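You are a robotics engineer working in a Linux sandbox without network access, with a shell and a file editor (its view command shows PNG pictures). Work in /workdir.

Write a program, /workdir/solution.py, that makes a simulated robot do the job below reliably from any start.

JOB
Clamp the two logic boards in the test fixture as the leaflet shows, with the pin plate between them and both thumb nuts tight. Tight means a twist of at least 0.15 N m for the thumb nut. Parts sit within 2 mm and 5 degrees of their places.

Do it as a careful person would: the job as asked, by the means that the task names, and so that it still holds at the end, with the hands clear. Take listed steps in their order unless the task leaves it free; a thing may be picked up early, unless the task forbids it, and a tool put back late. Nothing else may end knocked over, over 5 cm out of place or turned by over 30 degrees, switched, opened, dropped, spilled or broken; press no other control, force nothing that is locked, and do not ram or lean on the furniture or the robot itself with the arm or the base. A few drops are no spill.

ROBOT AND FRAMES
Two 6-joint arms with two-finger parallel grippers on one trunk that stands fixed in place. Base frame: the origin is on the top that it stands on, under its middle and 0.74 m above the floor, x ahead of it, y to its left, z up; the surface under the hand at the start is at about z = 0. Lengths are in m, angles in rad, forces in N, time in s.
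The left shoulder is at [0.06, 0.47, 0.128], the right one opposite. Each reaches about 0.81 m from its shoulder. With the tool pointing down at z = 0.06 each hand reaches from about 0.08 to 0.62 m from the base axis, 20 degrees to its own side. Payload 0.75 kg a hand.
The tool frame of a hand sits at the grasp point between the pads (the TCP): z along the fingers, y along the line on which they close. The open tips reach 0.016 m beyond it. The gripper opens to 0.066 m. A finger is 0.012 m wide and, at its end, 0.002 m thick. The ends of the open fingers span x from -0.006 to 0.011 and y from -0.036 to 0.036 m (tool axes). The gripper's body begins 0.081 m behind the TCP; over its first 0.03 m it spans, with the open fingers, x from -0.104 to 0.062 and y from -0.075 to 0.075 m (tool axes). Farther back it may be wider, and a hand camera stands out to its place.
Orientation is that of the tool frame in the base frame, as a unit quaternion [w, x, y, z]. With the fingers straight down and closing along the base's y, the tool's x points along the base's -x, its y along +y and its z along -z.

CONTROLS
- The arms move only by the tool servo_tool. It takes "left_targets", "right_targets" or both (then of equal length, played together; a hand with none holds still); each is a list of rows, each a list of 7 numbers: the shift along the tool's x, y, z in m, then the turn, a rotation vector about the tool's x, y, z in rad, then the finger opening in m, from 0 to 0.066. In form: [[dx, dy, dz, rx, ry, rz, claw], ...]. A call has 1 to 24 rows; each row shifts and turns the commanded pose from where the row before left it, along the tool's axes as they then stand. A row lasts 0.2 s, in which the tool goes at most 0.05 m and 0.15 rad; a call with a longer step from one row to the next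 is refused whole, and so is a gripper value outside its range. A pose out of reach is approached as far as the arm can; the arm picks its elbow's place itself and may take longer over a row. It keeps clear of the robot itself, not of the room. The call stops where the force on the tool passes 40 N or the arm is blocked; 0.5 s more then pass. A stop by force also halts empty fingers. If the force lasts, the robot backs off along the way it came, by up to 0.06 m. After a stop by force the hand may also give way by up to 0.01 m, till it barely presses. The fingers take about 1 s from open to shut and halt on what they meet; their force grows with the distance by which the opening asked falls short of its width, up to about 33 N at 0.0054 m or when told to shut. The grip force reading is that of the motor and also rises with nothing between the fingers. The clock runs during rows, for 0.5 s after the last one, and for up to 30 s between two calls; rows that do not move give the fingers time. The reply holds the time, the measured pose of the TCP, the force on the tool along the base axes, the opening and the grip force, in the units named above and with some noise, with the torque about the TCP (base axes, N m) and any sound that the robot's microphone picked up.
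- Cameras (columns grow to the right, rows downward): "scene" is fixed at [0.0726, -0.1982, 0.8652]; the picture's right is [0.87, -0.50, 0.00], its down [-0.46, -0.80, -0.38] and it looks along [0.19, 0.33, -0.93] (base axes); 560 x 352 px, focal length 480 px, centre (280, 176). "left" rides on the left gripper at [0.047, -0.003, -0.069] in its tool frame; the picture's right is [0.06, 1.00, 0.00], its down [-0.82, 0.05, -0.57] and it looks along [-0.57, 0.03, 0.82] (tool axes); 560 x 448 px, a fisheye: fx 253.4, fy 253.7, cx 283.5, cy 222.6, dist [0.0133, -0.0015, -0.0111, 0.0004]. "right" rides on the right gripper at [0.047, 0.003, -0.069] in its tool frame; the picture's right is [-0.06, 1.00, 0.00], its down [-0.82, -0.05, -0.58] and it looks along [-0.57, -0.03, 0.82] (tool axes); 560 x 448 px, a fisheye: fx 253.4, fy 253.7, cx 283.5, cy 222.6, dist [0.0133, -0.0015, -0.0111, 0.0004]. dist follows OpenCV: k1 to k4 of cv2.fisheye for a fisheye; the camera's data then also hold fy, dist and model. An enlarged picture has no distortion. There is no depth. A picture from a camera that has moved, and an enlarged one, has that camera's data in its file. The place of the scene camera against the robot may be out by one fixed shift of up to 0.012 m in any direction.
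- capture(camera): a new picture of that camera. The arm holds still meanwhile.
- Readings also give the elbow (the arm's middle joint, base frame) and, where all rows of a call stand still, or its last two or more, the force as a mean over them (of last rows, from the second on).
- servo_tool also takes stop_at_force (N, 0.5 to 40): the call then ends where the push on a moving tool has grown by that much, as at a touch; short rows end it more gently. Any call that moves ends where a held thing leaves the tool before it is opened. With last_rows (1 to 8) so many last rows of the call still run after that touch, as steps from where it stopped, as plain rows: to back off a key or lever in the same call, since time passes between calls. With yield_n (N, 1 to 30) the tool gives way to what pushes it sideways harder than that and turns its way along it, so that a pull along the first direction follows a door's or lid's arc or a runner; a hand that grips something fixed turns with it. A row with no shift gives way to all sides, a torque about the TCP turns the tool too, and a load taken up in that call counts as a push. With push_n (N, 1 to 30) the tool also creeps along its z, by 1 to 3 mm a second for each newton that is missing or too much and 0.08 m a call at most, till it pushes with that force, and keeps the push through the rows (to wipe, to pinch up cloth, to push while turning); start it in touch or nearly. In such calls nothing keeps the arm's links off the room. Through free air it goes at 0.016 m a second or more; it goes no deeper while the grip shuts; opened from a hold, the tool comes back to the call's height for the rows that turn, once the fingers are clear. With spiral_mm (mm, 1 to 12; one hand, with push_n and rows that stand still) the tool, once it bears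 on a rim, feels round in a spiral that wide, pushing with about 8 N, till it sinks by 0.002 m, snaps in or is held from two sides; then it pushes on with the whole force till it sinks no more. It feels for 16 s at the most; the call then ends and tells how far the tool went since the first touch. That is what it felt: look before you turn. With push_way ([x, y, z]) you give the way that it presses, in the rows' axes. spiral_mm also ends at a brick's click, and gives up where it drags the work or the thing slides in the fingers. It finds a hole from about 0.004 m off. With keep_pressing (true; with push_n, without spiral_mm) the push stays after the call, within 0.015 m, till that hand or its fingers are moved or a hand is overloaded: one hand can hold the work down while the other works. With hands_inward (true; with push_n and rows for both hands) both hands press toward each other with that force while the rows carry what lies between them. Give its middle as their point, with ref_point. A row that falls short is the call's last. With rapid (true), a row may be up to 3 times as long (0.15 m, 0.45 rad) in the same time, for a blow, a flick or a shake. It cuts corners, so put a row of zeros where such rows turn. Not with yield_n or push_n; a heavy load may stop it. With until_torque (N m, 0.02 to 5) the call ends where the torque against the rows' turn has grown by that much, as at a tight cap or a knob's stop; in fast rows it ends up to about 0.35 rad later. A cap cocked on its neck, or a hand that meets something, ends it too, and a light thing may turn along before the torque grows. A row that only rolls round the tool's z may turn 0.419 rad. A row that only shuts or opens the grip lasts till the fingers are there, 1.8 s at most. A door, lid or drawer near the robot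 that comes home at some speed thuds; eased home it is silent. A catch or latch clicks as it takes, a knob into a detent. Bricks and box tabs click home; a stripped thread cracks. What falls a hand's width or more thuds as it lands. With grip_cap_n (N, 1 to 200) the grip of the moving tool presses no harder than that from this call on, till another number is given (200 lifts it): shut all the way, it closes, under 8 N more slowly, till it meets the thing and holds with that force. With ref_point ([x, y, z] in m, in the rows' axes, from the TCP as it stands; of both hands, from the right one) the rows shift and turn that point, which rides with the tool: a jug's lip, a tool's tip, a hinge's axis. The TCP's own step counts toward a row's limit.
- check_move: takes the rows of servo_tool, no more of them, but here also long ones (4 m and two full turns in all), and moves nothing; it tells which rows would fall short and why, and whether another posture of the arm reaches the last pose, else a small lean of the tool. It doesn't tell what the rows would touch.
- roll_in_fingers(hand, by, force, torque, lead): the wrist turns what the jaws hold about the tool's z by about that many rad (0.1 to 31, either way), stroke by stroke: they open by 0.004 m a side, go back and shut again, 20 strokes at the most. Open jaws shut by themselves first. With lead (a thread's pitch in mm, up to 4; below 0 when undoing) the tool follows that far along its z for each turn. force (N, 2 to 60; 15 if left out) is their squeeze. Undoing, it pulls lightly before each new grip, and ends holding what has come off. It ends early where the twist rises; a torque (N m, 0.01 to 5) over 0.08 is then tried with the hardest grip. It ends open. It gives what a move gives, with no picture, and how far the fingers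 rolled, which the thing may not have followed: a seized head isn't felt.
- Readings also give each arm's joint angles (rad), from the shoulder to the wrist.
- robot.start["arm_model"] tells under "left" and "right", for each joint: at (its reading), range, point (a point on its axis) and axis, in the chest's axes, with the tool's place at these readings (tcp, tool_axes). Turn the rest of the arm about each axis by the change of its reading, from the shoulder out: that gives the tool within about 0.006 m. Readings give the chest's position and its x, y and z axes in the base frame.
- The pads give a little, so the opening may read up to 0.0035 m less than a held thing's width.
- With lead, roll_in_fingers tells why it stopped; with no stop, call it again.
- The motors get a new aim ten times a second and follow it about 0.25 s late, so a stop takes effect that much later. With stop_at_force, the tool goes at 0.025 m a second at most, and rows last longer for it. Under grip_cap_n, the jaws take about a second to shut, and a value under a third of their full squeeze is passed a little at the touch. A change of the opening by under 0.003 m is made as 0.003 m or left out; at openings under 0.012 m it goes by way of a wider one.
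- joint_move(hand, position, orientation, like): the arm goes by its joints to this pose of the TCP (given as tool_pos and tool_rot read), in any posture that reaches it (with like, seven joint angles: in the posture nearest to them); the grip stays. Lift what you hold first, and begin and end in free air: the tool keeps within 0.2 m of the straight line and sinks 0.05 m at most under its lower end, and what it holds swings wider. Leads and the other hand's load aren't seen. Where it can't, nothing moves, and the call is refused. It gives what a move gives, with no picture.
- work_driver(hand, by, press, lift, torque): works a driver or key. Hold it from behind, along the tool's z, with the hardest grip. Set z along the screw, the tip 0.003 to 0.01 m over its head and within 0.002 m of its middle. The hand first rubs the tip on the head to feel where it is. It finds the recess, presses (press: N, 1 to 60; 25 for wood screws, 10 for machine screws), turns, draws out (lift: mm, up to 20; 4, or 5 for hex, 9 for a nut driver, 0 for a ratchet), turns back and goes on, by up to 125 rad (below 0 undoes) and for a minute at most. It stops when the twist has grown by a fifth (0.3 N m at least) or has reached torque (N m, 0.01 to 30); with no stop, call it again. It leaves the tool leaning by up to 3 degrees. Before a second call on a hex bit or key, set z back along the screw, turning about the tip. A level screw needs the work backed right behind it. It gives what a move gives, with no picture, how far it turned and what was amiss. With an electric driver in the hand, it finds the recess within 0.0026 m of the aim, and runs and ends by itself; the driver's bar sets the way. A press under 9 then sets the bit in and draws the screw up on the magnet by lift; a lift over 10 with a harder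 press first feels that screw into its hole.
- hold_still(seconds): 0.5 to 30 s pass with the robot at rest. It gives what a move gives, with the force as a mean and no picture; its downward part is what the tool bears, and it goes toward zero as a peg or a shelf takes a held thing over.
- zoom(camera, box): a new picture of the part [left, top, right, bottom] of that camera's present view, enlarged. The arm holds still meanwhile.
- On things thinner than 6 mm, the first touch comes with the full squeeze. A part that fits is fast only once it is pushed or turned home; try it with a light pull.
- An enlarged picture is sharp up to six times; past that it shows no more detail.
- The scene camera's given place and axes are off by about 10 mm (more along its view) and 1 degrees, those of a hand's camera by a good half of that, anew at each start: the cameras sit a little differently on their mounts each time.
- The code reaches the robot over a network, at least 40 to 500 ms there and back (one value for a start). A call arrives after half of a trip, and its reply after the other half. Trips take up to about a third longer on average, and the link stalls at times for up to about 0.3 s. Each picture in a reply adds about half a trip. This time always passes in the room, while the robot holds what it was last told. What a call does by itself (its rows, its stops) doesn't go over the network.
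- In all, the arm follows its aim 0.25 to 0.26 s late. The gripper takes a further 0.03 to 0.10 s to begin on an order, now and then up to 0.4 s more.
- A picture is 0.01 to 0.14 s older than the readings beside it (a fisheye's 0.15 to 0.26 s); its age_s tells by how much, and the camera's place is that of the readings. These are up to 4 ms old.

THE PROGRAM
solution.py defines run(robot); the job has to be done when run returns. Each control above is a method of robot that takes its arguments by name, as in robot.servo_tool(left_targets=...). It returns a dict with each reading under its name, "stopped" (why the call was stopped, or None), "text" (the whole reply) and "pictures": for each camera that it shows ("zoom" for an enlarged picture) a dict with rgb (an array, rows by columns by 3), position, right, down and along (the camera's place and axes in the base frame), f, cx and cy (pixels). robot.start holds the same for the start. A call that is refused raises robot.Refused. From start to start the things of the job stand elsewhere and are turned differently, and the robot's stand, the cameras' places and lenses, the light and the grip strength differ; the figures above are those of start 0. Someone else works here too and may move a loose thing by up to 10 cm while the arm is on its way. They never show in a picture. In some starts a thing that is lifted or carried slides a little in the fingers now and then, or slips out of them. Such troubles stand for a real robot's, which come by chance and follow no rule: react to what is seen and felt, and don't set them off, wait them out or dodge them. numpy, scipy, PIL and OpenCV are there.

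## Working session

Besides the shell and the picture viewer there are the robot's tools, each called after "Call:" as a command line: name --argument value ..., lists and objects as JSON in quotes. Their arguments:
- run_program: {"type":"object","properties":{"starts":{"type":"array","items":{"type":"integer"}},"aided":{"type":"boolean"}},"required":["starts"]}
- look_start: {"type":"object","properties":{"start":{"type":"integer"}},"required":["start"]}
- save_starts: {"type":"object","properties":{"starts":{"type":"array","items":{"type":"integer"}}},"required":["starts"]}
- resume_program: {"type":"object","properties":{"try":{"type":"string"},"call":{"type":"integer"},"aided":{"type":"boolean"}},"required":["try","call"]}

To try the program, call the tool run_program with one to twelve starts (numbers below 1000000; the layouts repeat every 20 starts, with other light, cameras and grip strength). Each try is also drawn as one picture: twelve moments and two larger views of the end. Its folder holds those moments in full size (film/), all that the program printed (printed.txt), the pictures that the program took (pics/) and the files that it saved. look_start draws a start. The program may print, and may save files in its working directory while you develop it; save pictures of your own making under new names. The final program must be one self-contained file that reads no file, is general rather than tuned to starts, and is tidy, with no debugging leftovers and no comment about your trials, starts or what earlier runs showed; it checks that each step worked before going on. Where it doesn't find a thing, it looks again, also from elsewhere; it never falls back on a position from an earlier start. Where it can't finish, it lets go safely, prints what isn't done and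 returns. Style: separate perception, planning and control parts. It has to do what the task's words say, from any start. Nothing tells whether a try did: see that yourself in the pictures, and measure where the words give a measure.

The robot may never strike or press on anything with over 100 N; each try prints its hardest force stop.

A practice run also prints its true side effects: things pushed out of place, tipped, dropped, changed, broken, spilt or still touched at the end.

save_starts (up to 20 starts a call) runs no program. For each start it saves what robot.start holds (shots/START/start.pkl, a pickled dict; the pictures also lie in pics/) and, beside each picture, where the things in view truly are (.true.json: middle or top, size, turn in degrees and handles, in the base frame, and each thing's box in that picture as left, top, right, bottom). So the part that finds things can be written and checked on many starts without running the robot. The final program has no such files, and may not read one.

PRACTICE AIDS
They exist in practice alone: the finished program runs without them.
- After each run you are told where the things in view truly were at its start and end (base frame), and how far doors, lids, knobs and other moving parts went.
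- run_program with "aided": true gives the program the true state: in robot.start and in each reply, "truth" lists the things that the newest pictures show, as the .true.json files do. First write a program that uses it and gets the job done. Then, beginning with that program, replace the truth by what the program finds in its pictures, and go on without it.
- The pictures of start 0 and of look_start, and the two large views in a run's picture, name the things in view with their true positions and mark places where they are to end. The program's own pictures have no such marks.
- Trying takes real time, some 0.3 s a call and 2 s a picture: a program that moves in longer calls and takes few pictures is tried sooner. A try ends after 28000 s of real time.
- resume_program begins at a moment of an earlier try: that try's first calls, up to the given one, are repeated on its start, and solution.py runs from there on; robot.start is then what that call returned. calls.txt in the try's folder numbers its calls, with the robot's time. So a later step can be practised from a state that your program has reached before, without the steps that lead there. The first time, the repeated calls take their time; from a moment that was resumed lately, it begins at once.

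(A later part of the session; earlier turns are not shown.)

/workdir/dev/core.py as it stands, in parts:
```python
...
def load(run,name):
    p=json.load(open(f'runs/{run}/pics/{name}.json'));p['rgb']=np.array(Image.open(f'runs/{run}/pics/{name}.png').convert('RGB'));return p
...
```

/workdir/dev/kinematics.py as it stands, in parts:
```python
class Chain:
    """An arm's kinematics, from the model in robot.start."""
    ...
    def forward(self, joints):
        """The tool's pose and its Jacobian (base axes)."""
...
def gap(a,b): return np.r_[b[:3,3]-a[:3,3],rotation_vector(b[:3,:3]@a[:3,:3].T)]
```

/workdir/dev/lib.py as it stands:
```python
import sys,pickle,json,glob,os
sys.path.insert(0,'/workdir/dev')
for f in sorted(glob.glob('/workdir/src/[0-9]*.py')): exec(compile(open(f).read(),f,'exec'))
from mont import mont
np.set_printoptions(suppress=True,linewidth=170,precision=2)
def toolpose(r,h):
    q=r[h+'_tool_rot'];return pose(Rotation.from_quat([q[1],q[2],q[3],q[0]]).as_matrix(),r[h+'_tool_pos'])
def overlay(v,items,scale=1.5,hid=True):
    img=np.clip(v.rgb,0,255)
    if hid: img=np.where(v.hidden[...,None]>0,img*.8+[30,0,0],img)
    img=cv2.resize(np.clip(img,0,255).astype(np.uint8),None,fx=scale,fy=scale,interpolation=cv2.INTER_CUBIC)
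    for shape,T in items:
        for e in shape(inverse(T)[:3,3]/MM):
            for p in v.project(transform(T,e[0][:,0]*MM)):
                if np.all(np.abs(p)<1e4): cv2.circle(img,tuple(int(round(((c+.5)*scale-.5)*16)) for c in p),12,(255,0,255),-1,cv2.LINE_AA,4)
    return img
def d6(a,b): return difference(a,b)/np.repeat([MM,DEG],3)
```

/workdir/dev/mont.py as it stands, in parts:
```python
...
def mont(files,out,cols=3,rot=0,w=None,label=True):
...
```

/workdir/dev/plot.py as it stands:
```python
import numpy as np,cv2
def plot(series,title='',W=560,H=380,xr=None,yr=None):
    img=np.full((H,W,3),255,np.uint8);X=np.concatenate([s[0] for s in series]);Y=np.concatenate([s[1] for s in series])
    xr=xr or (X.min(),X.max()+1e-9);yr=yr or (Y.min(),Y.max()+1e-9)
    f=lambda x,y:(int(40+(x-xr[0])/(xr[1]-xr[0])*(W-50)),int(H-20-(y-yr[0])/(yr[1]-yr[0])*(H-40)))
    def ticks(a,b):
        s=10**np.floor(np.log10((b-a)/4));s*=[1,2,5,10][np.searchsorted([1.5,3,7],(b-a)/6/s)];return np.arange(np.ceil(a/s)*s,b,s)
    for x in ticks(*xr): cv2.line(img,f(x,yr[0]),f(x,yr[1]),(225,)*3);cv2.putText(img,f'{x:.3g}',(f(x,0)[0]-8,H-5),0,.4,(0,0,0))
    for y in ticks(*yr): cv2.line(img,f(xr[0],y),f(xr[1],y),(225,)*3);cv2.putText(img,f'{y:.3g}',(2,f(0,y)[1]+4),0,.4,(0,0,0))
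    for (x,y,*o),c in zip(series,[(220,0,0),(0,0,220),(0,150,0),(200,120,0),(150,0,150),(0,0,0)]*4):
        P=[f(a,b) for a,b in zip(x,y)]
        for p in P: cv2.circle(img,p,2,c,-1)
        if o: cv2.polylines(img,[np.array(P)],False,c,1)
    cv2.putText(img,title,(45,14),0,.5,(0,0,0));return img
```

```bash
cd /workdir; cat src/10_perception.py
```

```text
# ======================================================================================
# Perception: pictures, and fitting the edges of a known shape to them
# ======================================================================================

GREY = np.ones(3) / 3
TINTS = {'green': (-0.6, 1.0, -0.4), 'blue': (-0.7, -0.3, 1.0), 'beige': (0.7, 0.3, -1.0),
         'red': (1.0, -0.8, -0.2), 'brass': (0.25, 0.7, -0.85)}


def colour_gain(rgb):
    """Gains that make the picture's many grey things grey and their middle brightness 110."""
    pixels = rgb[::3, ::3].reshape(-1, 3).astype(float)
    pixels = pixels[(pixels.min(1) > 45) & (pixels.max(1) < 235)]
    return np.median(pixels.mean(1)[:, None] / pixels, 0) * 110 / np.median(pixels)


def sample(image, pixels):
    pixels = np.clip(pixels, -1e4, 1e4).astype(np.float32)
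    return cv2.remap(image, pixels[..., 0], pixels[..., 1], cv2.INTER_CUBIC,
                     borderMode=cv2.BORDER_REPLICATE)


class View:
    """One picture with its lens."""

    def __init__(self, picture, gain):
        self.rgb = (picture['rgb'] * gain).astype(np.float32)
        self.size = np.array(self.rgb.shape[1::-1])
        self.focal = np.array([picture['f'], picture.get('fy', picture['f'])])
        self.centre = np.array([picture['cx'], picture['cy']]) - 0.5
        self.fisheye = picture['dist'] if picture.get('model') == 'fisheye' else None
        axes = np.column_stack([picture['right'], picture['down'], picture['along']])
        self.given = pose(Rotation.from_matrix(axes).as_matrix(), picture['position'])
        self.hidden = np.zeros(self.rgb.shape[:2], np.uint8)
        self._channels = {}

    def project(self, points):
        if self.fisheye is None:
            return points[..., :2] / np.maximum(points[..., 2:], 1e-4) * self.focal + self.centre
        radius = np.hypot(points[..., 0], points[..., 1]) + 1e-12
        angle = np.arctan2(radius, points[..., 2])
        bent = angle * (1 + sum(k * angle ** (2 * i + 2) for i, k in enumerate(self.fisheye)))
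        return points[..., :2] * (bent / radius)[..., None] * self.focal + self.centre

    def channel(self, weights):
        key = tuple(weights)
        if key not in self._channels:
            self._channels[key] = cv2.GaussianBlur(self.rgb @ np.float32(weights), (0, 0), 0.8)
        return self._channels[key]

    def hide(self, points):
        """Marks what lies behind the convex hull of these points (camera frame) as not seen."""
        pixels = np.clip(self.project(points), -3000, 3000).astype(np.int32)
        cv2.fillConvexPoly(self.hidden, cv2.convexHull(pixels), 1)

    def shows(self, pixels, behind_things=False):
        inside = ((pixels > 3) & (pixels < self.size - 4)).all(-1)
        if self.fisheye is not None:
            inside &= np.linalg.norm((pixels - self.centre) / self.focal, axis=-1) < 1.06
        if behind_things:
            return inside
        column, row = np.moveaxis(np.clip(pixels, 0, self.size - 1).astype(int), -1, 0)
        return inside & (self.hidden[row, column] == 0)

    def unwarp(self, image, plane, xs, ys):
        """The image laid onto the z = 0 plane of a frame (rows along y), and where that is seen."""
        x, y = np.meshgrid(xs, ys)
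        pixels = self.project(transform(plane, np.dstack([x, y, 0 * x])))
        return sample(image, pixels), self.shows(pixels)


# An edge is an array of samples, each a point, the edge's direction there and its outward
# direction. Shapes are drawn in mm.

def line(start, end, outward, count):
    start, end = np.array(start, float), np.array(end, float)
    share = ((np.arange(count) + 0.5) / count)[:, None]
    along = (end - start) / np.linalg.norm(end - start)
    return np.stack([start + share * (end - start), np.tile(along, (count, 1)),
                     np.tile(outward, (count, 1))], 1)


def rectangle(x0, x1, half, z, spacing=2.0):
    nx, ny = (max(3, int(length / spacing)) for length in (x1 - x0, 2 * half))
    return np.vstack([line((x0 + 1, y, z), (x1 - 1, y, z), (0, np.sign(y), 0), nx) for y in (-half, half)]
                     + [line((x, 1 - half, z), (x, half - 1, z), (side, 0, 0), ny)
                        for x, side in ((x0, -1), (x1, 1))])


def circle(x, y, z, radius, count=16):
    angle = np.arange(count) * 2 * np.pi / count
    outward = np.column_stack([np.cos(angle), np.sin(angle), 0 * angle])
    return np.stack([(x, y, z) + radius * outward, outward[:, [1, 0, 2]] * (-1, 1, 0), outward], 1)


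def flanks(x, y, z0, z1, radius, eye, count):
    """The two outlines of an upright cylinder."""
    towards = eye[:2] - (x, y)
    middle = np.arctan2(towards[1], towards[0])
    spread = np.arccos(min(radius / np.hypot(*towards), 1))
    sides = [np.array([np.cos(a), np.sin(a), 0]) for a in (middle - spread, middle + spread)]
    return np.vstack([line((x, y, z0) + radius * s, (x, y, z1) + radius * s, s, count) for s in sides])


def faces(edge, eye):
    """Which samples have their outward side turned to the eye."""
    return ((eye - edge[:, 0]) * edge[:, 2]).sum(1) > 0


def outline(edge, eye, foot):
    """The outline of an upright wall: its foot where it faces the eye, else its top."""
    edge = edge.copy()
    edge[faces(edge, eye), 0, 2] = foot
    return edge


def inner_rim(edge, eye):
    """The part of a hole's rim behind which the hole's wall is not seen."""
    return edge[faces(edge, eye)]


@dataclass
class Matches:
    """Model points, the pixels where they were found and the direction in which that counts."""
    points: np.ndarray
    pixels: np.ndarray
    normals: np.ndarray
    sought: int

    @staticmethod
    def join(groups):
        groups = [Matches(np.zeros((0, 3)), np.zeros((0, 2)), np.zeros((0, 2)), 0)] + list(groups)
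        return Matches(*(np.vstack([getattr(g, name) for g in groups])
                         for name in ('points', 'pixels', 'normals')), sum(g.sought for g in groups))

    def residuals(self, view, frame):
        return ((view.project(transform(frame, self.points)) - self.pixels) * self.normals).sum(1)


def match_edge(view, frame, edge, weights, sign, reach):
    """Looks across each sample for a step in a colour channel (sign 1: it falls outward, 0: any)."""
    points = edge[:, 0] * MM
    pixels = view.project(transform(frame, points))
    seen = view.shows(pixels)
    if not seen.any():
        return Matches.join([])
    edge, points, pixels = edge[seen], points[seen], pixels[seen]
    along, outward = (view.project(transform(frame, points + 1e-4 * edge[:, k])) - pixels for k in (1, 2))
    along /= np.linalg.norm(along, axis=1)[:, None] + 1e-12
    normals = along[:, ::-1] * (1, -1)
    normals *= np.where((normals * outward).sum(1) < 0, -1, 1)[:, None]
    offsets = np.arange(-reach - 1, reach + 1.01, 0.5)
    across = pixels[:, None] + offsets[:, None] * normals[:, None]
    profile = sum(sample(view.channel(weights), across + k * along[:, None]) for k in (-1, 0, 1)) / 3
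    step = profile[:, :-2] - profile[:, 2:]
    step, offsets = (step * sign if sign else np.abs(step)), offsets[1:-1]
    best = 1 + np.argmax((step * (1 - 0.4 * (offsets / reach) ** 2))[:, 1:-1], 1)
    before, peak, after = (step[np.arange(len(best)), best + k] for k in (-1, 0, 1))
    shift = 0.25 * (before - after) / np.minimum(before - 2 * peak + after, -1e-6)
    found = (peak > 2.5) & (np.abs(shift) < 0.75)
    pixels = pixels + normals * (offsets[best] + shift)[:, None]
    return Matches(points[found], pixels[found], normals[found], len(points))


def solve_pose(view, frame, matches, tolerance, prior, slack):
    """The pose that best explains the matches, held loosely to a prior one."""
    for _ in range(4):
        residuals = matches.residuals(view, frame)
        jacobian = np.column_stack([(matches.residuals(view, frame @ nudge(1e-6 * axis)) - residuals) / 1e-6
                                    for axis in np.eye(6)])
        pull, step = difference(frame, prior), np.zeros(6)
        for _ in range(4):
            weight = 1 / (1 + ((residuals + jacobian @ step) / tolerance) ** 2) ** 2 / tolerance ** 2
            step = np.linalg.solve((jacobian.T * weight) @ jacobian + np.diag(slack ** -2.0),
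                                   pull / slack ** 2 - jacobian.T @ (weight * residuals))
        frame = frame @ nudge(step)
    return frame


@dataclass
class Fit:
    frame: np.ndarray       # the thing in the camera's frame
    support: int            # samples that lie on an edge
    share: float            # their share of those in view


def fit_shape(view, shape, guess, reach, slack=(20 * MM, 8 * DEG), rough=0.0, landmarks=None):
    """Pulls a shape onto a picture, from a guess that may be `reach` out.

    shape(eye) lists (edge, channel weights, sign). `rough` is how uneven the true edges are.
    """
    frame, slack = guess, np.repeat(slack, 3)
    scale = view.focal[0] / max(guess[2, 3], 0.04)
    finest = max(2.5, 3 * rough * scale)
    reaches = [max(reach * scale, finest)]
    while reaches[-1] > finest:
        reaches.append(max(finest, 0.6 * reaches[-1]))
    for pixels in reaches + [finest]:
        eye = inverse(frame)[:3, 3] / MM
        groups = [match_edge(view, frame, *group, np.ceil(pixels)) for group in shape(eye)]
        matches = Matches.join(groups + ([landmarks] if landmarks else []))
        frame = solve_pose(view, frame, matches, 0.3 * pixels, guess, slack)
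    support = int((np.abs(matches.residuals(view, frame)) < 0.4 * finest).sum())
    return Fit(frame, support, support / max(matches.sought, 1))


# --------------------------------------------------------------------------------------
# The fingers, which tell where a hand's camera really sits
# --------------------------------------------------------------------------------------

TIP_REACH = 15.1 * MM       # from the TCP to the fingers' ends
TIP_MIDDLE = 3.9 * MM       # the middle of their ends along the tool's x


def finger_corners(opening, side):
    """Front and back corner of a finger's end, and points up its outer and its back edge (mm)."""
    corners = np.array([(8.85, 0, 15.0), (-0.97, 0, 15.1), (8.85, 2.2, 15.0),
                        (12.8, 10.06, -4), (-13.7, 3.55, -20)])
    return (corners + (0, opening / MM / 2, 0)) * (1, side, 1)


def finger_edges(opening):
    edges = []
    for side in (-1, 1):
        front, back, outer, up_outer, up_back = finger_corners(opening, side)
        for start, end, outward in ((front, back, (0, -side, 0)), (outer, up_outer, (1, 0, 1)),
                                    (back, up_back, (0, -side, 0))):
            edges.append(line(start + 0.1 * (end - start), end + 0.1 * (start - end), outward, 18))
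    return np.vstack(edges)


def find_tool(view, guess, opening):
    """The tool's frame as its own camera sees it, from the outline of the fingers."""
    edges = finger_edges(opening)
    brightness = np.log(np.maximum(view.channel(GREY), 0) + 15)
    grid = np.arange(-14, 14.1)
    shifts = np.stack(np.meshgrid(grid, grid, 1.5 * grid), -1).reshape(-1, 1, 3)
    outside, inside = (sample(brightness, view.project(transform(
        guess, (edges[::3, 0] + k * edges[::3, 2] + shifts) * MM))) for k in (0.7, -0.7))
    best = shifts[np.argmax(np.clip(outside - inside, -0.2, 0.4).sum(1)), 0]
    return fit_shape(view, lambda eye: [(edges, GREY, -1)], guess @ pose(place=best * MM),
                     1.5 * MM, slack=(5 * MM, 0.25 * DEG))


def hide_fingers(view, tool, opening):
    for side in (-1, 1):
        front, back, outer, up_outer, up_back = finger_corners(opening - 2 * MM, side)
        corners = [front + (1, 0, 1), back, outer + (1, 0, 1), up_back, 2 * up_back - back,
                   outer + 2.6 * (up_outer - outer) + (1, 0, 0), up_back + (0, side * 60, -20)]
        view.hide(transform(tool, np.array(corners) * MM))


# --------------------------------------------------------------------------------------
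# The loose parts
# --------------------------------------------------------------------------------------

PINS = ((-27, -8), (27, 3))
STUD_X = 52


def board_shape(tint, shields):
    colour = np.array(TINTS[tint])

    def shape(eye):
        holes = np.vstack([inner_rim(circle(x, y, 2.2, 1.85, 20), eye) for x, y in PINS])
        return [(outline(rectangle(-34, 34, 15, 2.4), eye, 0.4), colour + 0.25 * GREY, 1),
                (np.vstack([rectangle(*span, 11, 3.55) for span in shields]), 0.6 * GREY - colour, 1),
                (holes, colour + 0.25 * GREY, -1)]
    return shape


def plate_shape(eye):
    colour = np.array(TINTS['beige']) + 0.3 * GREY
    return [(outline(rectangle(-38, 38, 19, 5.9), eye, 0.2), colour, 1),
            (rectangle(-37, -34, 9, 6.1, 1.0), GREY, -1),
            (np.vstack([circle(x, y, 5.9, 1.83) for x, y in PINS]), colour, -1)]


def bar_shape(eye):
    colour = np.array(TINTS['red'])
    cuts = [circle(x, 0, 7.9, 3.6, 24) for x in (-STUD_X, STUD_X)]
    cuts += [line((x + side * 2.7, -8, 7.9), (x + side * 2.7, 8, 7.9), (side, 0, 0), 10)
             for x in (-27, 27) for side in (-1, 1)]
    return [(outline(rectangle(-64, 64, 16, 7.9), eye, 0.2), colour, 1),
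            (inner_rim(np.vstack(cuts), eye), colour, -1)]


def nut_shape(eye):
    top, low = circle(0, 0, 15.05, 12.65, 96), circle(0, 0, 4.8, 12.65, 96)
    rim = np.vstack([top[~faces(top, eye)], low[faces(low, eye)]])
    if np.hypot(*eye[:2]) > 0.25 * eye[2]:
        rim = np.vstack([rim, flanks(0, 0, 6, 14, 12.93, eye, 12)])
    return [(rim, TINTS['brass'], 1), (circle(0, 0, 16, 3.32, 48), (0.5, 0.5, 0), -1)]


@dataclass(frozen=True)
class Part:
    name: str
    tint: str
    shape: object
    size: tuple             # length, width and height
    turns: int              # in how many ways round it looks the same; 0 for a round thing
    seat: float             # height of its underside in the fixture
    guide_top: float        # height of the tips of the pins or studs that take it
    grip_height: float      # height of the fingers' ends over its underside
    rough: float = 0.0


PIN_TOP, STUD_TOP, DECK, BAR_TOP = 46.8 * MM, 57.6 * MM, 20.35 * MM, 49.6 * MM
GREEN = Part('green logic board', 'green', board_shape('green', ((-20, -2), (2, 20))),
             (68 * MM, 30 * MM, 3.6 * MM), 1, 28.0 * MM, PIN_TOP, -3.0 * MM)
PLATE = Part('pin plate', 'beige', plate_shape,
             (76 * MM, 38 * MM, 6 * MM), 1, 31.8 * MM, PIN_TOP, -3.0 * MM)
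BLUE = Part('blue logic board', 'blue', board_shape('blue', ((-20, 8), (11, 20))),
            (68 * MM, 30 * MM, 3.6 * MM), 1, 37.8 * MM, PIN_TOP, -2.0 * MM)
BAR = Part('pressure bar', 'red', bar_shape,
           (128 * MM, 32 * MM, 8 * MM), 2, 41.6 * MM, STUD_TOP, -1.5 * MM)
NUT = Part('thumb nut', 'brass', nut_shape,
           (26 * MM, 26 * MM, 16 * MM), 0, BAR_TOP, STUD_TOP, 3.0 * MM, rough=0.3 * MM)
BLOCK = Part("fixture's block", 'beige', None, (62 * MM, 24 * MM, 28 * MM), 2, 0, 0, 0)


def box_corners(part, margin=0.0):
    length, width, height = part.size
    return np.array([(x * (length / 2 + margin), y * (width / 2 + margin), z)
                     for x in (-1, 1) for y in (-1, 1) for z in (0, height)])


def colour_mask(rgb, tint):
    red, green, blue = np.moveaxis(np.maximum(rgb, 1), -1, 0)
    if tint == 'green':
        return (green > 1.2 * red) & (green > 1.1 * blue) & (green - red > 12)
    if tint == 'blue':
        return (blue > 1.22 * red) & (blue > 1.12 * green) & (blue - red > 18)
    if tint == 'red':
        return (red > 1.5 * green) & (green < 1.35 * blue) & (red - green > 25)
    yellow = (red < 1.55 * green) & (red > 0.93 * green)
    if tint == 'brass':
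        return yellow & (green > 1.65 * blue) & (green - blue > 18)
    return yellow & (green > 1.1 * blue) & (green < 1.8 * blue) & (green > 85) & (red - blue > 25)


def spot(view, ground, part, extent):
    """Level poses, in the frame `ground`, of the patches that have the part's colour and size."""
    length, width, height = part.size
    cell = 1.0 * MM
    xs, ys = (np.arange(low, high, cell) for low, high in extent)
    rgb, seen = view.unwarp(view.rgb, ground @ flat(z=0.8 * height), xs, ys)
    mask = (colour_mask(rgb, part.tint) & seen).astype(np.uint8)
    if part.tint in ('green', 'blue', 'brass'):
        glare = (rgb.min(2) > 1.55 * np.median(rgb[seen])) & seen if seen.any() else seen
        mask |= glare & (cv2.dilate(mask, np.ones((13, 13))) > 0)
    mask = cv2.morphologyEx(mask, cv2.MORPH_CLOSE, np.ones((7, 7) if part.tint in ('green', 'blue') else (3, 3)))
    found = []
    for contour in cv2.findContours(mask, cv2.RETR_EXTERNAL, cv2.CHAIN_APPROX_SIMPLE)[0]:
        (column, row), sides, angle = cv2.minAreaRect(contour)
        long, short = (max(sides) + 1) * cell, (min(sides) + 1) * cell
        misfit = max(abs(np.log(long / length)), abs(np.log(short / width)))
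        if misfit < 0.45:
            yaw = wrap((angle + 90 * (sides[0] < sides[1])) * DEG, np.pi)
            found.append((misfit, flat(xs[0] + column * cell, ys[0] + row * cell, 0, yaw)))
    return [frame for _, frame in sorted(found, key=lambda entry: entry[0])]


def fit_part(view, part, guess, reach, slack=(20 * MM, 8 * DEG), either_way=False):
    """Fits a part; with either_way, also turned end for end, and keeps the better fit."""
    guesses = [guess, guess @ flat(yaw=np.pi)] if either_way and part.turns == 1 else [guess]
    return max((fit_shape(view, part.shape, g, reach, slack, part.rough) for g in guesses),
               key=lambda fit: fit.share)


# --------------------------------------------------------------------------------------
# The fixture
# --------------------------------------------------------------------------------------

def block_shape(eye):
    return [(outline(rectangle(-31.05, 31.05, 12.1, 27.85), eye, 20.2), TINTS['beige'], 1)]


def fixture_shape(covered):
    """The fixture's edges that stay in sight with these parts on it."""
    def shape(eye):
        screws = [(x, y) for x in (-58, 58) for y in (-32, 32)]
        groups = [(np.vstack([circle(x, y, 20.4, 2.24, 12) for x, y in screws]), GREY, 1),
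                  (np.vstack([circle(x, y, 20.7, 0.8, 6) for x, y in screws]), GREY, -1)]
        if not covered:
            groups += block_shape(eye)
        if BAR not in covered:
            groups.append((np.vstack([circle(x, 0, 41.6, 7.03, 32) for x in (-STUD_X, STUD_X)]), GREY, 0))
        if NUT not in covered:
            groups.append((np.vstack([circle(x, 0, 57.6, 2.02, 10) for x in (-STUD_X, STUD_X)]), GREY, 0))
        return groups
    return shape


class Lettering:
    """The lettering on the fixture's deck, learnt from one picture and found again in others."""
    CELL = 0.2 * MM
    XS, YS = np.arange(-50, 50, 0.2) * MM, np.arange(-42, 42, 0.2) * MM
    HALF = (25, 18)

    def __init__(self, view, frame):
        image, seen = self._deck(view, frame)
        self.patches = []
        for y, span in ((-29, 30), (27, 15)):
            for x in range(-span, span + 1, 5):
                column, row = np.searchsorted(self.XS, x * MM), np.searchsorted(self.YS, y * MM)
                window = self._window(column, row, 0)
                if seen[window].all() and image[window].std() > 6:
                    self.patches.append((column, row, image[window]))

    @classmethod
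    def _deck(cls, view, frame):
        return view.unwarp(view.channel(GREY), frame @ flat(z=DECK), cls.XS, cls.YS)

    @classmethod
    def _window(cls, column, row, margin):
        wide, high = cls.HALF[0] + margin, cls.HALF[1] + margin
        return slice(row - high, row + high + 1), slice(column - wide, column + wide + 1)

    @classmethod
    def reads_forward(cls, view, frame):
        """Whether the longer line lies at -y, as it does when the frame is the right way round."""
        image, _ = cls._deck(view, frame)
        ends = (np.abs(cls.XS) > 22 * MM) & (np.abs(cls.XS) < 33 * MM)
        near, far = (np.median(image[np.abs(cls.YS - y) < 2 * MM][:, ends].std(1)) for y in (-29 * MM, 29 * MM))
        return near > far

    def match(self, view, frame, reach):
        image, seen = self._deck(view, frame)
        margin = int(reach / self.CELL)
        points, targets, sought = [], [], 0
        for column, row, patch in self.patches:
            if not seen[self._window(column, row, 0)].all():
                continue
            sought += 1
            score = cv2.matchTemplate(image[self._window(column, row, margin)], patch, cv2.TM_CCOEFF_NORMED)
            j, i = np.unravel_index(np.argmax(score), score.shape)
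            if score[j, i] < 0.7 or min(i, j) == 0 or max(i, j) == 2 * margin:
                continue
            shift = [k - margin + 0.5 * (a - c) / min(a - 2 * b + c, -1e-9)
                     for k, (a, b, c) in ((i, score[j, i - 1:i + 2]), (j, score[j - 1:j + 2, i]))]
            points.append((self.XS[column], self.YS[row], DECK))
            targets.append(np.add(points[-1], np.r_[shift, 0] * self.CELL))
        points, targets = np.reshape(points, (-1, 3)), np.reshape(targets, (-1, 3))
        pixels = view.project(transform(frame, targets))
        copies = 4
        return Matches(np.repeat(points, copies, 0), np.repeat(pixels, copies, 0),
                       np.tile(np.eye(2), (len(points) * copies // 2, 1)), sought * copies)


def acquire_fixture(view, guess):
    """The bare fixture, from a rough pose of its block that may be the wrong way round."""
    frame = fit_shape(view, block_shape, guess, 5 * MM, (20 * MM, 4 * DEG)).frame
    frame = fit_shape(view, fixture_shape(()), frame, 2 * MM).frame
    if not Lettering.reads_forward(view, frame):
        frame = frame @ flat(yaw=np.pi)
    return fit_shape(view, fixture_shape(()), frame, 1 * MM)


def track_fixture(view, lettering, guess, covered):
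    """The fixture, from a pose that is right to some millimetres."""
    frame, slack = guess, np.repeat((6 * MM, 1.5 * DEG), 3)
    for reach, tolerances in ((9 * MM, (20, 6, 2)), (3 * MM, (3, 1))):
        letters = lettering.match(view, frame, reach)
        for tolerance in tolerances:
            frame = solve_pose(view, frame, letters, tolerance, guess, slack)
    return fit_shape(view, fixture_shape(covered), frame, 1.2 * MM, (6 * MM, 2 * DEG), landmarks=letters)
```

```bash
cd /workdir; cat dev/exp2.py; cat dev/base.py; cat dev/mont.py
```

```text
def run(robot):
    L=Arm(robot,'left');R=Arm(robot,'right');log=[]
    L.go([0.25,0.2,0.22],DOWN)
    A=R;ch=Chain(robot.start,'right');rng=np.random.default_rng(0)
    C=np.array([0.205,-0.025,0.12])
    A.go(C,Rz(1.57)@DOWN,extra=2)
    def meas():
        q=np.array(A.last['right_joint angles'])[ch.used];T=pose(A.meas()[1],A.meas()[0])
        F,J=ch.forward(q);W=np.diag(1/np.array([1e-4]*3+[8e-4]*3))
        return q+np.linalg.lstsq(np.vstack([W@J,np.eye(6)/6e-4]),np.r_[W@gap(F,T),np.zeros(6)],rcond=None)[0]
    q0=ch.solve(pose(A.R,A.p),meas());qc=q0.copy()
    def cmd(qs,tag):
        rows=[]
        for q in qs:
            T=ch.forward(q)[0];rows.append([*map(float,difference(pose(A.R,A.p),T)),0.066]);A.R,A.p=T[:3,:3],T[:3,3]
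        a=meas();A.last=robot.servo_tool(right_targets=rows);log.append((tag,np.array(qs),a,meas(),strip(A.last)))
    step=np.array([1,2,2,2,2,2])*1e-3
    for s in [1]*24+[0]*4+[-1]*36+[0]*4+[1]*24:
        qc=qc+s*step*np.array([1,1,-1,1,1,1]);cmd([qc],'ramp')
    amp=np.array([10,24,18,14,14,12])*1e-3;mid=-np.array([3,9,-2,-8,5,6])*1e-3
    for k in range(90):
        q=meas();u=rng.uniform(-1,1,6)*amp;u-=np.clip(0.5*(q-q0),-.004,.004)
        cmd([q+mid+u],'rand')
    for k in range(90):
        q=meas();u=rng.uniform(-1,1,6)*amp*1.3;u-=np.clip(0.5*(q-q0),-.004,.004)
        cmd([q+mid+u,q+mid+u,q+mid],'pulse')
    pickle.dump(log,open('log.pkl','wb'))
import numpy as np, cv2, pickle
from scipy.spatial.transform import Rotation as Rot
def q2R(q): return Rot.from_quat([q[1],q[2],q[3],q[0]]).as_matrix()
def R2q(R):
    q=Rot.from_matrix(R).as_quat(); return [float(q[3]),float(q[0]),float(q[1]),float(q[2])]
DOWN=np.diag([-1.,1,-1])
def Rz(a): return Rot.from_rotvec([0,0,a]).as_matrix()
def Ry(a): return Rot.from_rotvec([0,a,0]).as_matrix()
def Rx(a): return Rot.from_rotvec([a,0,0]).as_matrix()
class Arm:
    def __init__(s,robot,h):
        s.r=robot;s.h=h;s.last=robot.start
        s.p=np.array(robot.start[h+'_tool_pos']);s.R=q2R(robot.start[h+'_tool_rot']);s.g=0.066
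    def meas(s): return np.array(s.last[s.h+'_tool_pos']),q2R(s.last[s.h+'_tool_rot'])
    def go(s,p,R=None,g=None,step=0.04,extra=0,**kw):
        p=np.array(p,float);R=s.R if R is None else R
        if g is not None: s.g=g
        rv=Rot.from_matrix(s.R.T@R).as_rotvec()
        n=int(max(1,np.ceil(np.linalg.norm(p-s.p)/step),np.ceil(np.linalg.norm(rv)/0.13)))
        rows=[];Rc=s.R
        for i in range(n):
            rows.append([*(Rc.T@(p-s.p)/n),*(rv/n),s.g]);Rc=Rc@Rot.from_rotvec(rv/n).as_matrix()
        rows+=[[0,0,0,0,0,0,s.g]]*extra
        rows=[[float(v) for v in r] for r in rows]
        for i in range(0,len(rows),24):
            s.last=s.r.servo_tool(**{s.h+'_targets':rows[i:i+24]},**kw)
        s.p,s.R=p,R
        mp,mR=s.meas()
        print(s.h,'cmd',p.round(4),'err mm',((mp-p)*1000).round(1),'rot err deg',np.degrees(Rot.from_matrix(mR@R.T).as_rotvec()).round(2),'F',s.last[s.h+'_ft_force'],'stop',s.last['stopped'],list(s.last.get('pictures',{})))
        return s.last
def fish_px(pic,P):
    v=np.array(P)-pic['position'];x,y,z=v@pic['right'],v@pic['down'],v@pic['along']
    r=np.hypot(x,y);th=np.arctan2(r,z);return 283.5+253.4*th*x/r,222.6+253.4*th*y/r
def boxat(pic,P,half):
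    u,w=fish_px(pic,P)
    u=np.clip(u,half,560-half);w=np.clip(w,half,448-half)
    return [int(u-half),int(w-half),int(u+half),int(w+half)]
def strip(r):
    return {k:v for k,v in r.items() if k not in('text','truth')}
import sys,numpy as np
from PIL import Image, ImageDraw
def mont(files,out,cols=3,rot=0,w=None,label=True):
    ims=[(Image.open(f).convert('RGB') if isinstance(f,str) else Image.fromarray(f)).rotate(rot,expand=True) for f in files]
    if w: ims=[i.resize((w,int(i.height*w/i.width)),Image.LANCZOS) for i in ims]
    W=max(i.width for i in ims);H=max(i.height for i in ims)
    rows=(len(ims)+cols-1)//cols
    M=Image.new('RGB',(W*cols,H*rows))
    for k,i in enumerate(ims):
        if label and isinstance(files[k],str): ImageDraw.Draw(i).text((3,3),files[k].split('/')[-1],fill=(255,255,0))
        M.paste(i,(k%cols*W,k//cols*H))
    M.save(out)
if __name__=='__main__':
    mont(sys.argv[5:],sys.argv[1],int(sys.argv[2]),int(sys.argv[3]),int(sys.argv[4]) or None)
```

```bash
cd /workdir; cat > dev/a7.py <<'EOF'
exec(open('/workdir/dev/lib.py').read())
from plot import plot
for s in (1,3):
    log=pickle.load(open(f'runs/007_start{s}/log.pkl','rb'))
    ims=[]
    R=[l for l in log if l[0]=='ramp']
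    for j in range(6):
        c=np.array([l[1][-1][j] for l in R]);q=np.array([l[3][j] for l in R])
        ims.append(plot([((c-c[0])*1e3,(q-c[0])*1e3,1)],f'ramp J{j+1} q vs cmd',W=400,H=280))
    for tag in ('rand','pulse'):
        R=[l for l in log if l[0]==tag]
        for j in range(6):
            u=np.array([l[1][0][j]-l[2][j] for l in R]);d=np.array([l[3][j]-l[2][j] for l in R])
            ims.append(plot([(u*1e3,d*1e3)],f'{tag} J{j+1} dq vs cmd-q',W=400,H=280))
    mont(ims,f'pics/a7_{s}.png',cols=3)
    print([l[4]['clock'] for l in log[:6]])
EOF
python3 dev/a7.py
```

```text
[5.6, 6.4, 7.3, 8.1, 8.9, 9.7]
[5.8, 6.5, 7.3, 8.1, 8.8, 9.6]
```

View /workdir/pics/a7_1.png

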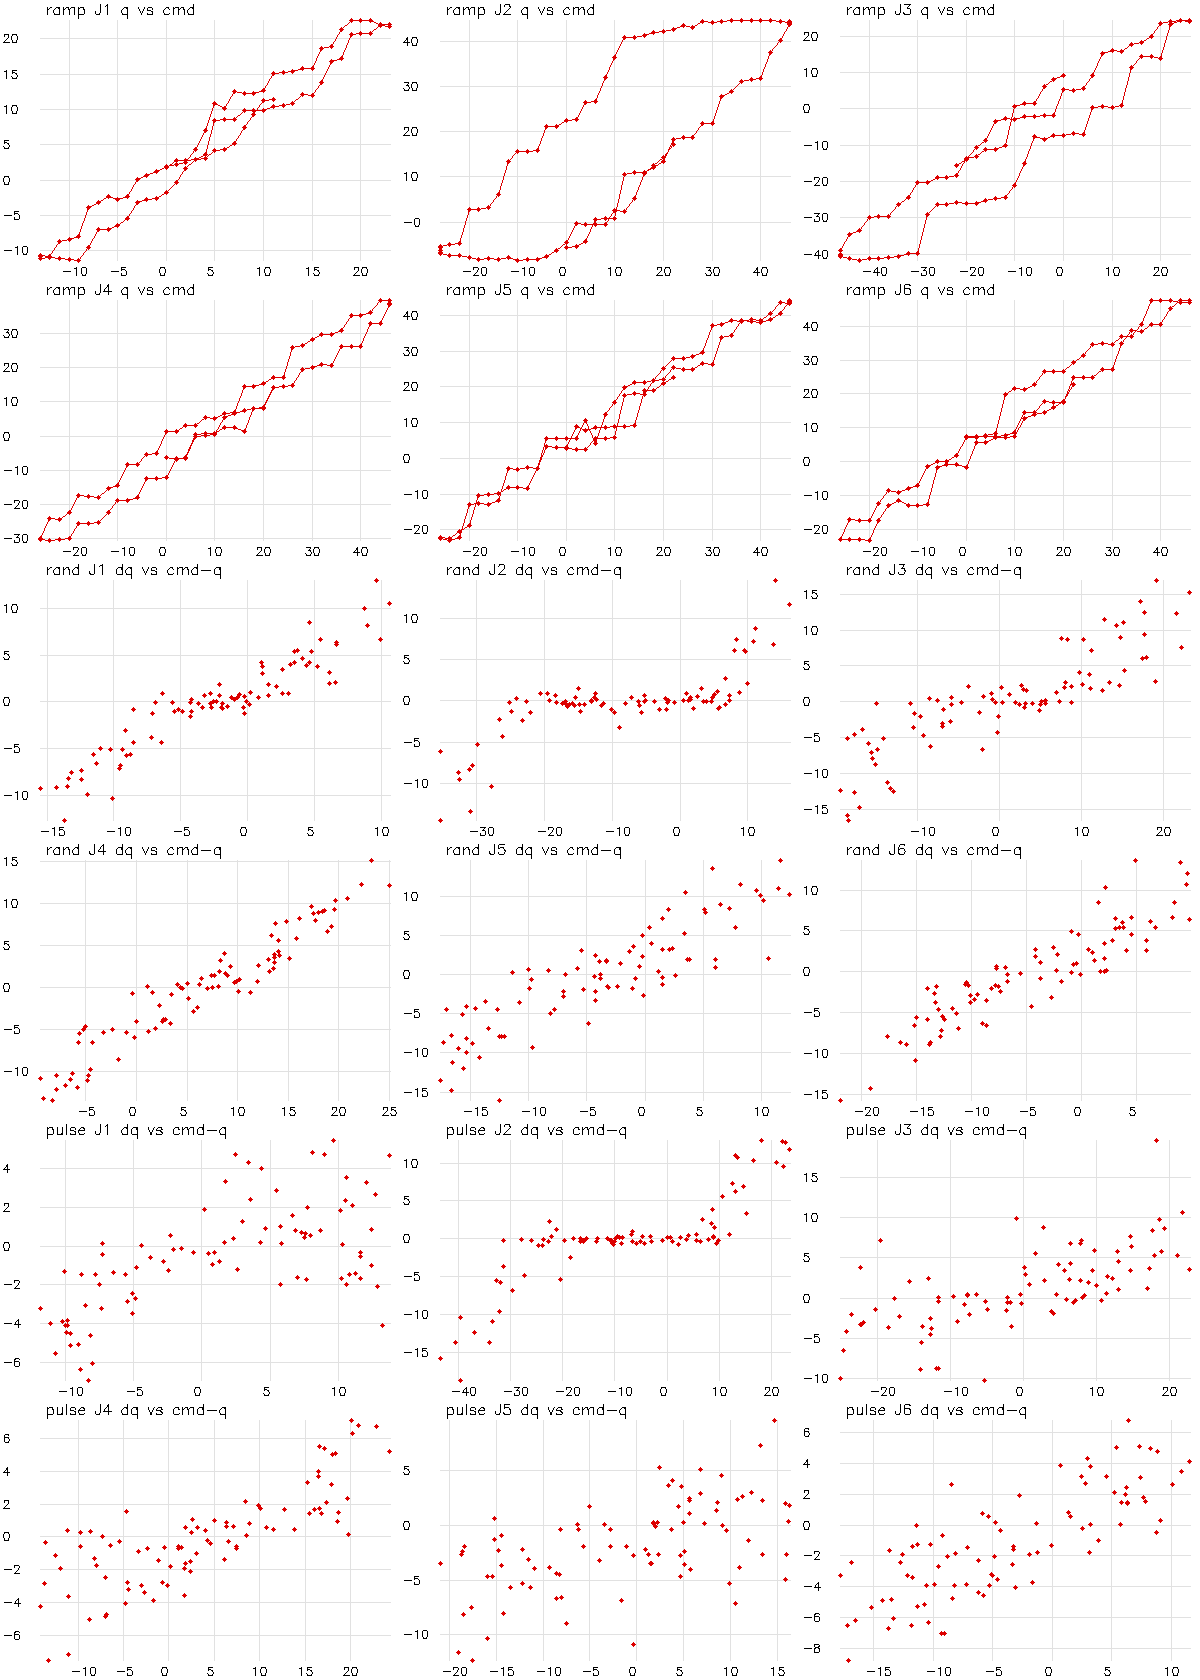

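View /workdir/pics/a7_3.png

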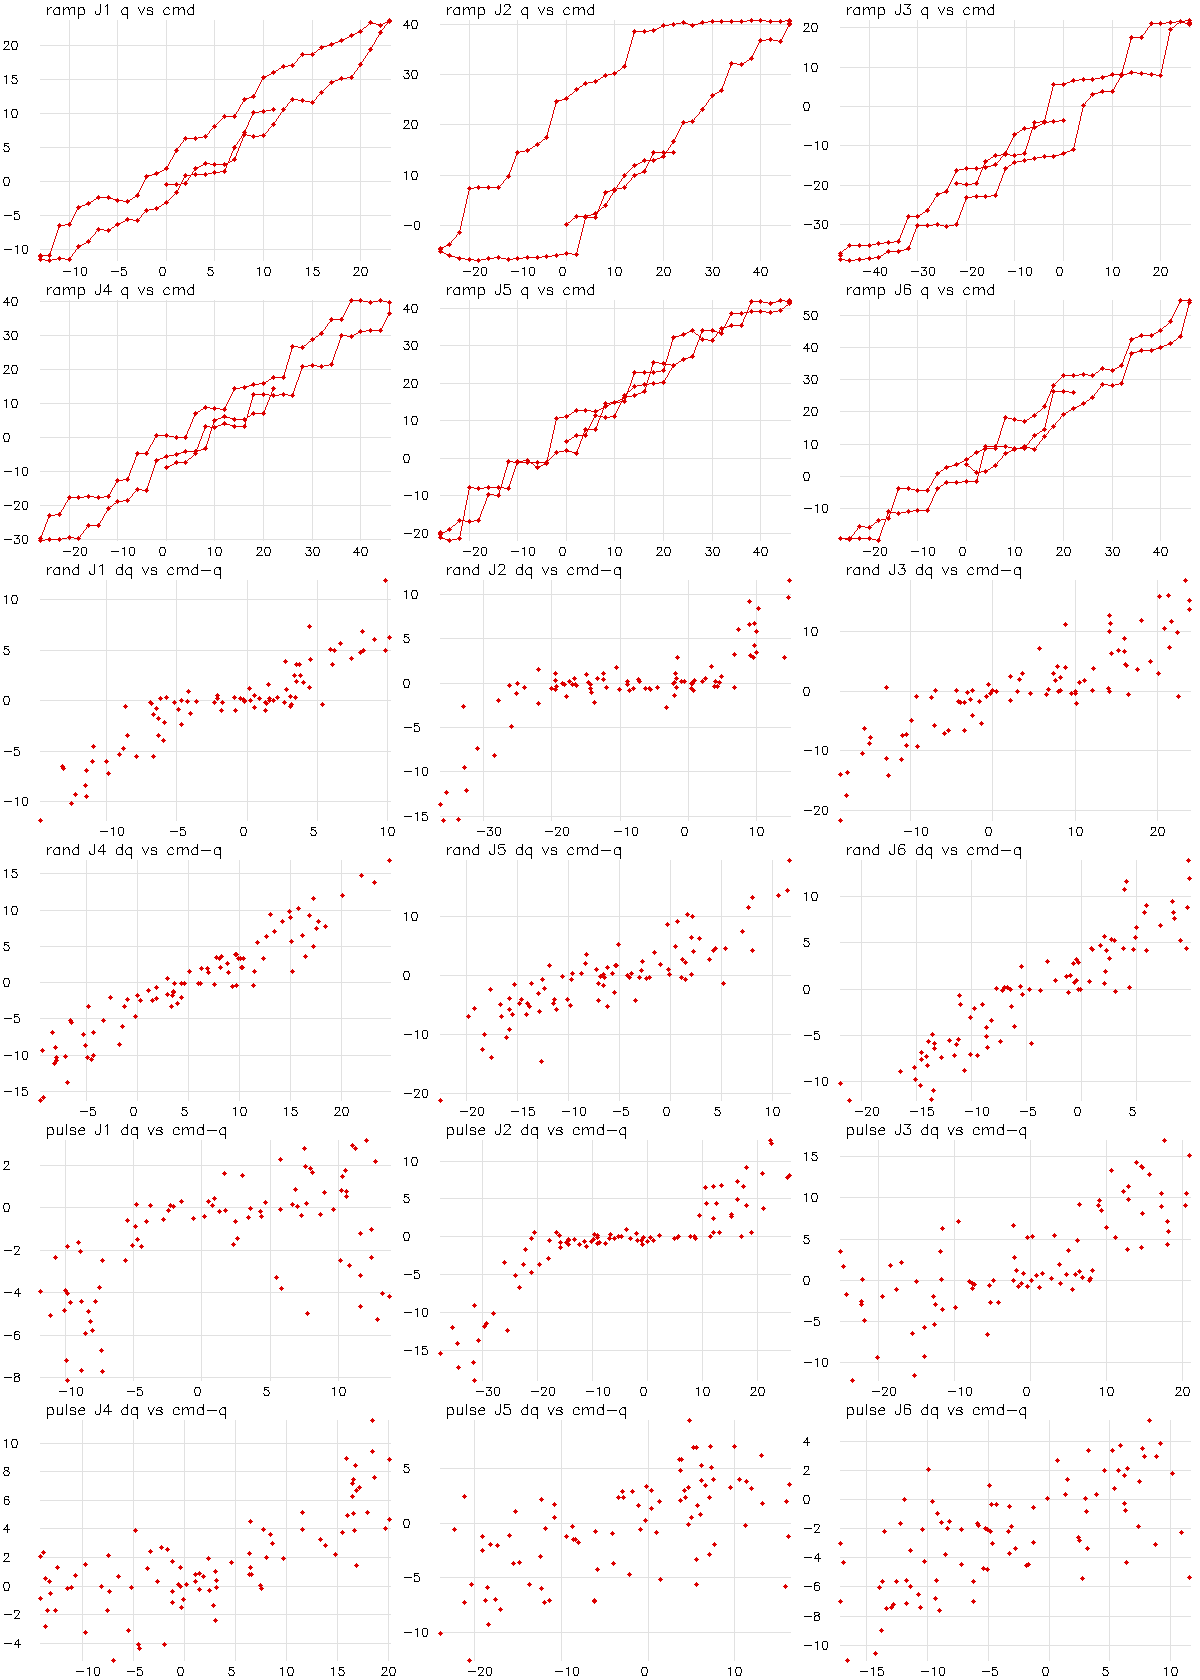

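```bash
cd /workdir; cat > dev/a7b.py <<'EOF'
exec(open('/workdir/dev/lib.py').read())
from plot import plot
exec(open('dev/kinematics.py').read())
ims=[]
for s in (1,3):
    st=pickle.load(open(f'shots/{s}/start.pkl','rb'));ch=Chain(st,'right')
    log=pickle.load(open(f'runs/007_start{s}/log.pkl','rb'))
    R=[l for l in log if l[0]=='ramp']
    c=np.array([l[1][-1] for l in R]);q=np.array([l[3] for l in R]);n=np.arange(len(R))
    ims.append(plot([(n,(q[:,j]-c[0,j])*1e3+j*15,1) for j in range(6)],'q vs step',W=900,H=500))
    e=np.array([gap(ch.forward(a)[0],toolpose(l[4],'right')) for a,l in zip(c,R)])
    ims.append(plot([(n,e[:,j]*1e3,1) for j in range(3)],'pos err xyz',W=900,H=500))
    if s==1:
        for k in range(0,50): print(k,np.array(R[k][4]['right_joint angles'])[ch.used]*1e3-np.round(c[0]*1e3),(c[k]-c[0])*1e3,R[k][4]['right_ft_force'])
mont(ims,'pics/a7b.png',cols=2)
EOF
python3 dev/a7b.py
```

```text
0 [ 1. -4.  9. -7.  2.  7.] [0. 0. 0. 0. 0. 0.] [-1.0, -3.1, -0.8]
1 [ 3. -4.  8. -7.  2.  7.] [ 1.  2. -2.  2.  2.  2.] [-1.0, -3.8, -0.6]
2 [ 3. -3.  6. -7.  2.  7.] [ 2.  4. -4.  4.  4.  4.] [-1.5, -2.9, -0.1]
3 [3. 1. 2. 0. 6. 7.] [ 3.  6. -6.  6.  6.  6.] [-1.1, -3.2, -0.5]
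4 [3. 1. 2. 0. 6. 7.] [ 4.  8. -8.  8.  8.  8.] [-1.0, -3.7, -0.5]
5 [8. 1. 1. 0. 6. 8.] [  5.  10. -10.  10.  10.  10.] [-1.1, -3.3, -1.2]
6 [  8.  11. -10.   1.  18.  14.] [  6.  12. -12.  12.  12.  12.] [-0.6, -3.1, -0.8]
7 [  8.  11. -12.   1.  18.  14.] [  7.  14. -14.  14.  14.  14.] [-0.9, -3.5, -1.0]
8 [ 10.  11. -12.   1.  18.  17.] [  8.  16. -16.  16.  16.  16.] [-1.1, -2.8, 0.2]
9 [ 10.  13. -13.   8.  22.  17.] [  9.  18. -18.  18.  18.  18.] [-1.0, -3.2, -0.6]
10 [ 10.  15. -13.   8.  22.  17.] [ 10.  20. -20.  20.  20.  20.] [-2.0, -3.2, -0.9]
11 [ 10.  18. -19.  14.  25.  24.] [ 11.  22. -22.  22.  22.  22.] [-1.4, -2.8, -1.4]
12 [ 10.  20. -19.  14.  25.  24.] [ 12.  24. -24.  24.  24.  24.] [0.0, -3.6, -0.5]
13 [ 10.  20. -19.  14.  25.  24.] [ 13.  26. -26.  26.  26.  26.] [-0.8, -1.8, -0.4]
14 [ 12.  22. -20.  19.  27.  26.] [ 14.  28. -28.  28.  28.  28.] [-1.8, -3.8, -0.5]
15 [ 12.  22. -20.  19.  27.  26.] [ 15.  30. -30.  30.  30.  30.] [-1.3, -3.1, -0.2]
16 [ 14.  29. -24.  21.  34.  34.] [ 16.  32. -32.  32.  32.  32.] [-0.9, -2.4, -0.1]
17 [ 17.  29. -26.  21.  35.  38.] [ 17.  34. -34.  34.  34.  34.] [-1.5, -2.0, -0.9]
18 [ 17.  32. -29.  26.  39.  38.] [ 18.  36. -36.  36.  36.  36.] [-0.9, -4.9, -1.0]
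19 [ 21.  32. -29.  26.  39.  40.] [ 19.  38. -38.  38.  38.  38.] [-0.2, -2.6, -0.2]
20 [ 21.  32. -29.  26.  39.  40.] [ 20.  40. -40.  40.  40.  40.] [-0.8, -2.7, 0.3]
21 [ 21.  38. -33.  33.  39.  45.] [ 21.  42. -42.  42.  42.  42.] [-1.1, -3.4, -0.5]
22 [ 22.  41. -34.  33.  41.  47.] [ 22.  44. -44.  44.  44.  44.] [-1.0, -3.1, -0.4]
23 [ 22.  45. -38.  38.  44.  47.] [ 23.  46. -46.  46.  46.  46.] [-1.6, -3.1, -1.5]
24 [ 22.  45. -40.  38.  44.  47.] [ 23.  46. -46.  46.  46.  46.] [-1.0, -3.2, -0.5]
25 [ 22.  45. -40.  38.  44.  47.] [ 23.  46. -46.  46.  46.  46.] [-1.6, -3.0, -0.4]
26 [ 22.  45. -40.  38.  44.  47.] [ 23.  46. -46.  46.  46.  46.] [-0.8, -3.5, -0.7]
27 [ 22.  45. -40.  40.  44.  47.] [ 23.  46. -46.  46.  46.  46.] [-0.8, -2.3, 0.0]
28 [ 22.  45. -41.  40.  44.  47.] [ 22.  44. -44.  44.  44.  44.] [-0.3, -2.0, -0.7]
29 [ 22.  45. -41.  36.  41.  47.] [ 21.  42. -42.  42.  42.  42.] [-0.2, 1.2, 0.8]
30 [ 22.  45. -41.  35.  39.  47.] [ 20.  40. -40.  40.  40.  40.] [-0.1, 1.4, 0.6]
31 [ 22.  45. -41.  35.  39.  47.] [ 19.  38. -38.  38.  38.  38.] [-0.6, 1.0, 0.9]
32 [ 21.  45. -40.  31.  39.  40.] [ 18.  36. -36.  36.  36.  36.] [0.6, 2.0, 1.5]
33 [ 19.  45. -40.  29.  39.  36.] [ 17.  34. -34.  34.  34.  34.] [-0.3, 2.2, 1.1]
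34 [ 19.  45. -40.  29.  37.  36.] [ 16.  32. -32.  32.  32.  32.] [1.0, 1.7, -0.1]
35 [ 15.  45. -40.  28.  37.  34.] [ 15.  30. -30.  30.  30.  30.] [-0.7, 1.6, -0.6]
36 [ 15.  45. -29.  26.  30.  34.] [ 14.  28. -28.  28.  28.  28.] [0.6, 4.2, 0.8]
37 [ 15.  45. -26.  26.  28.  34.] [ 13.  26. -26.  26.  26.  26.] [1.2, 3.3, -0.4]
38 [ 15.  45. -26.  17.  28.  31.] [ 12.  24. -24.  24.  24.  24.] [1.5, 2.4, -0.4]
39 [ 15.  43. -26.  17.  28.  29.] [ 11.  22. -22.  22.  22.  22.] [1.2, 4.4, 0.8]
40 [ 12.  43. -26.  15.  25.  26.] [ 10.  20. -20.  20.  20.  20.] [1.4, 3.5, -1.2]
41 [ 12.  43. -26.  14.  22.  26.] [  9.  18. -18.  18.  18.  18.] [0.6, 4.2, -0.8]
42 [ 12.  43. -24.  14.  22.  26.] [  8.  16. -16.  16.  16.  16.] [0.6, 3.3, 1.1]
43 [ 12.  41. -24.   7.  22.  22.] [  7.  14. -14.  14.  14.  14.] [1.4, 3.2, -1.0]
44 [ 10.  41. -24.   7.  20.  21.] [  6.  12. -12.  12.  12.  12.] [0.4, 3.4, -0.6]
45 [ 10.  38. -20.   5.  16.  21.] [  5.  10. -10.  10.  10.  10.] [1.2, 4.0, -0.6]
46 [  7.  32. -15.   5.  13.  19.] [ 4.  8. -8.  8.  8.  8.] [1.1, 4.9, -0.5]
47 [ 5. 27. -8.  3.  4.  7.] [ 3.  6. -6.  6.  6.  6.] [0.9, 3.0, -1.1]
48 [ 3. 27. -8.  3. 11.  7.] [ 2.  4. -4.  4.  4.  4.] [-0.5, 0.7, -0.8]
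49 [ 1. 24. -6.  1.  6.  7.] [ 1.  2. -2.  2.  2.  2.] [1.6, 4.4, 1.2]
```

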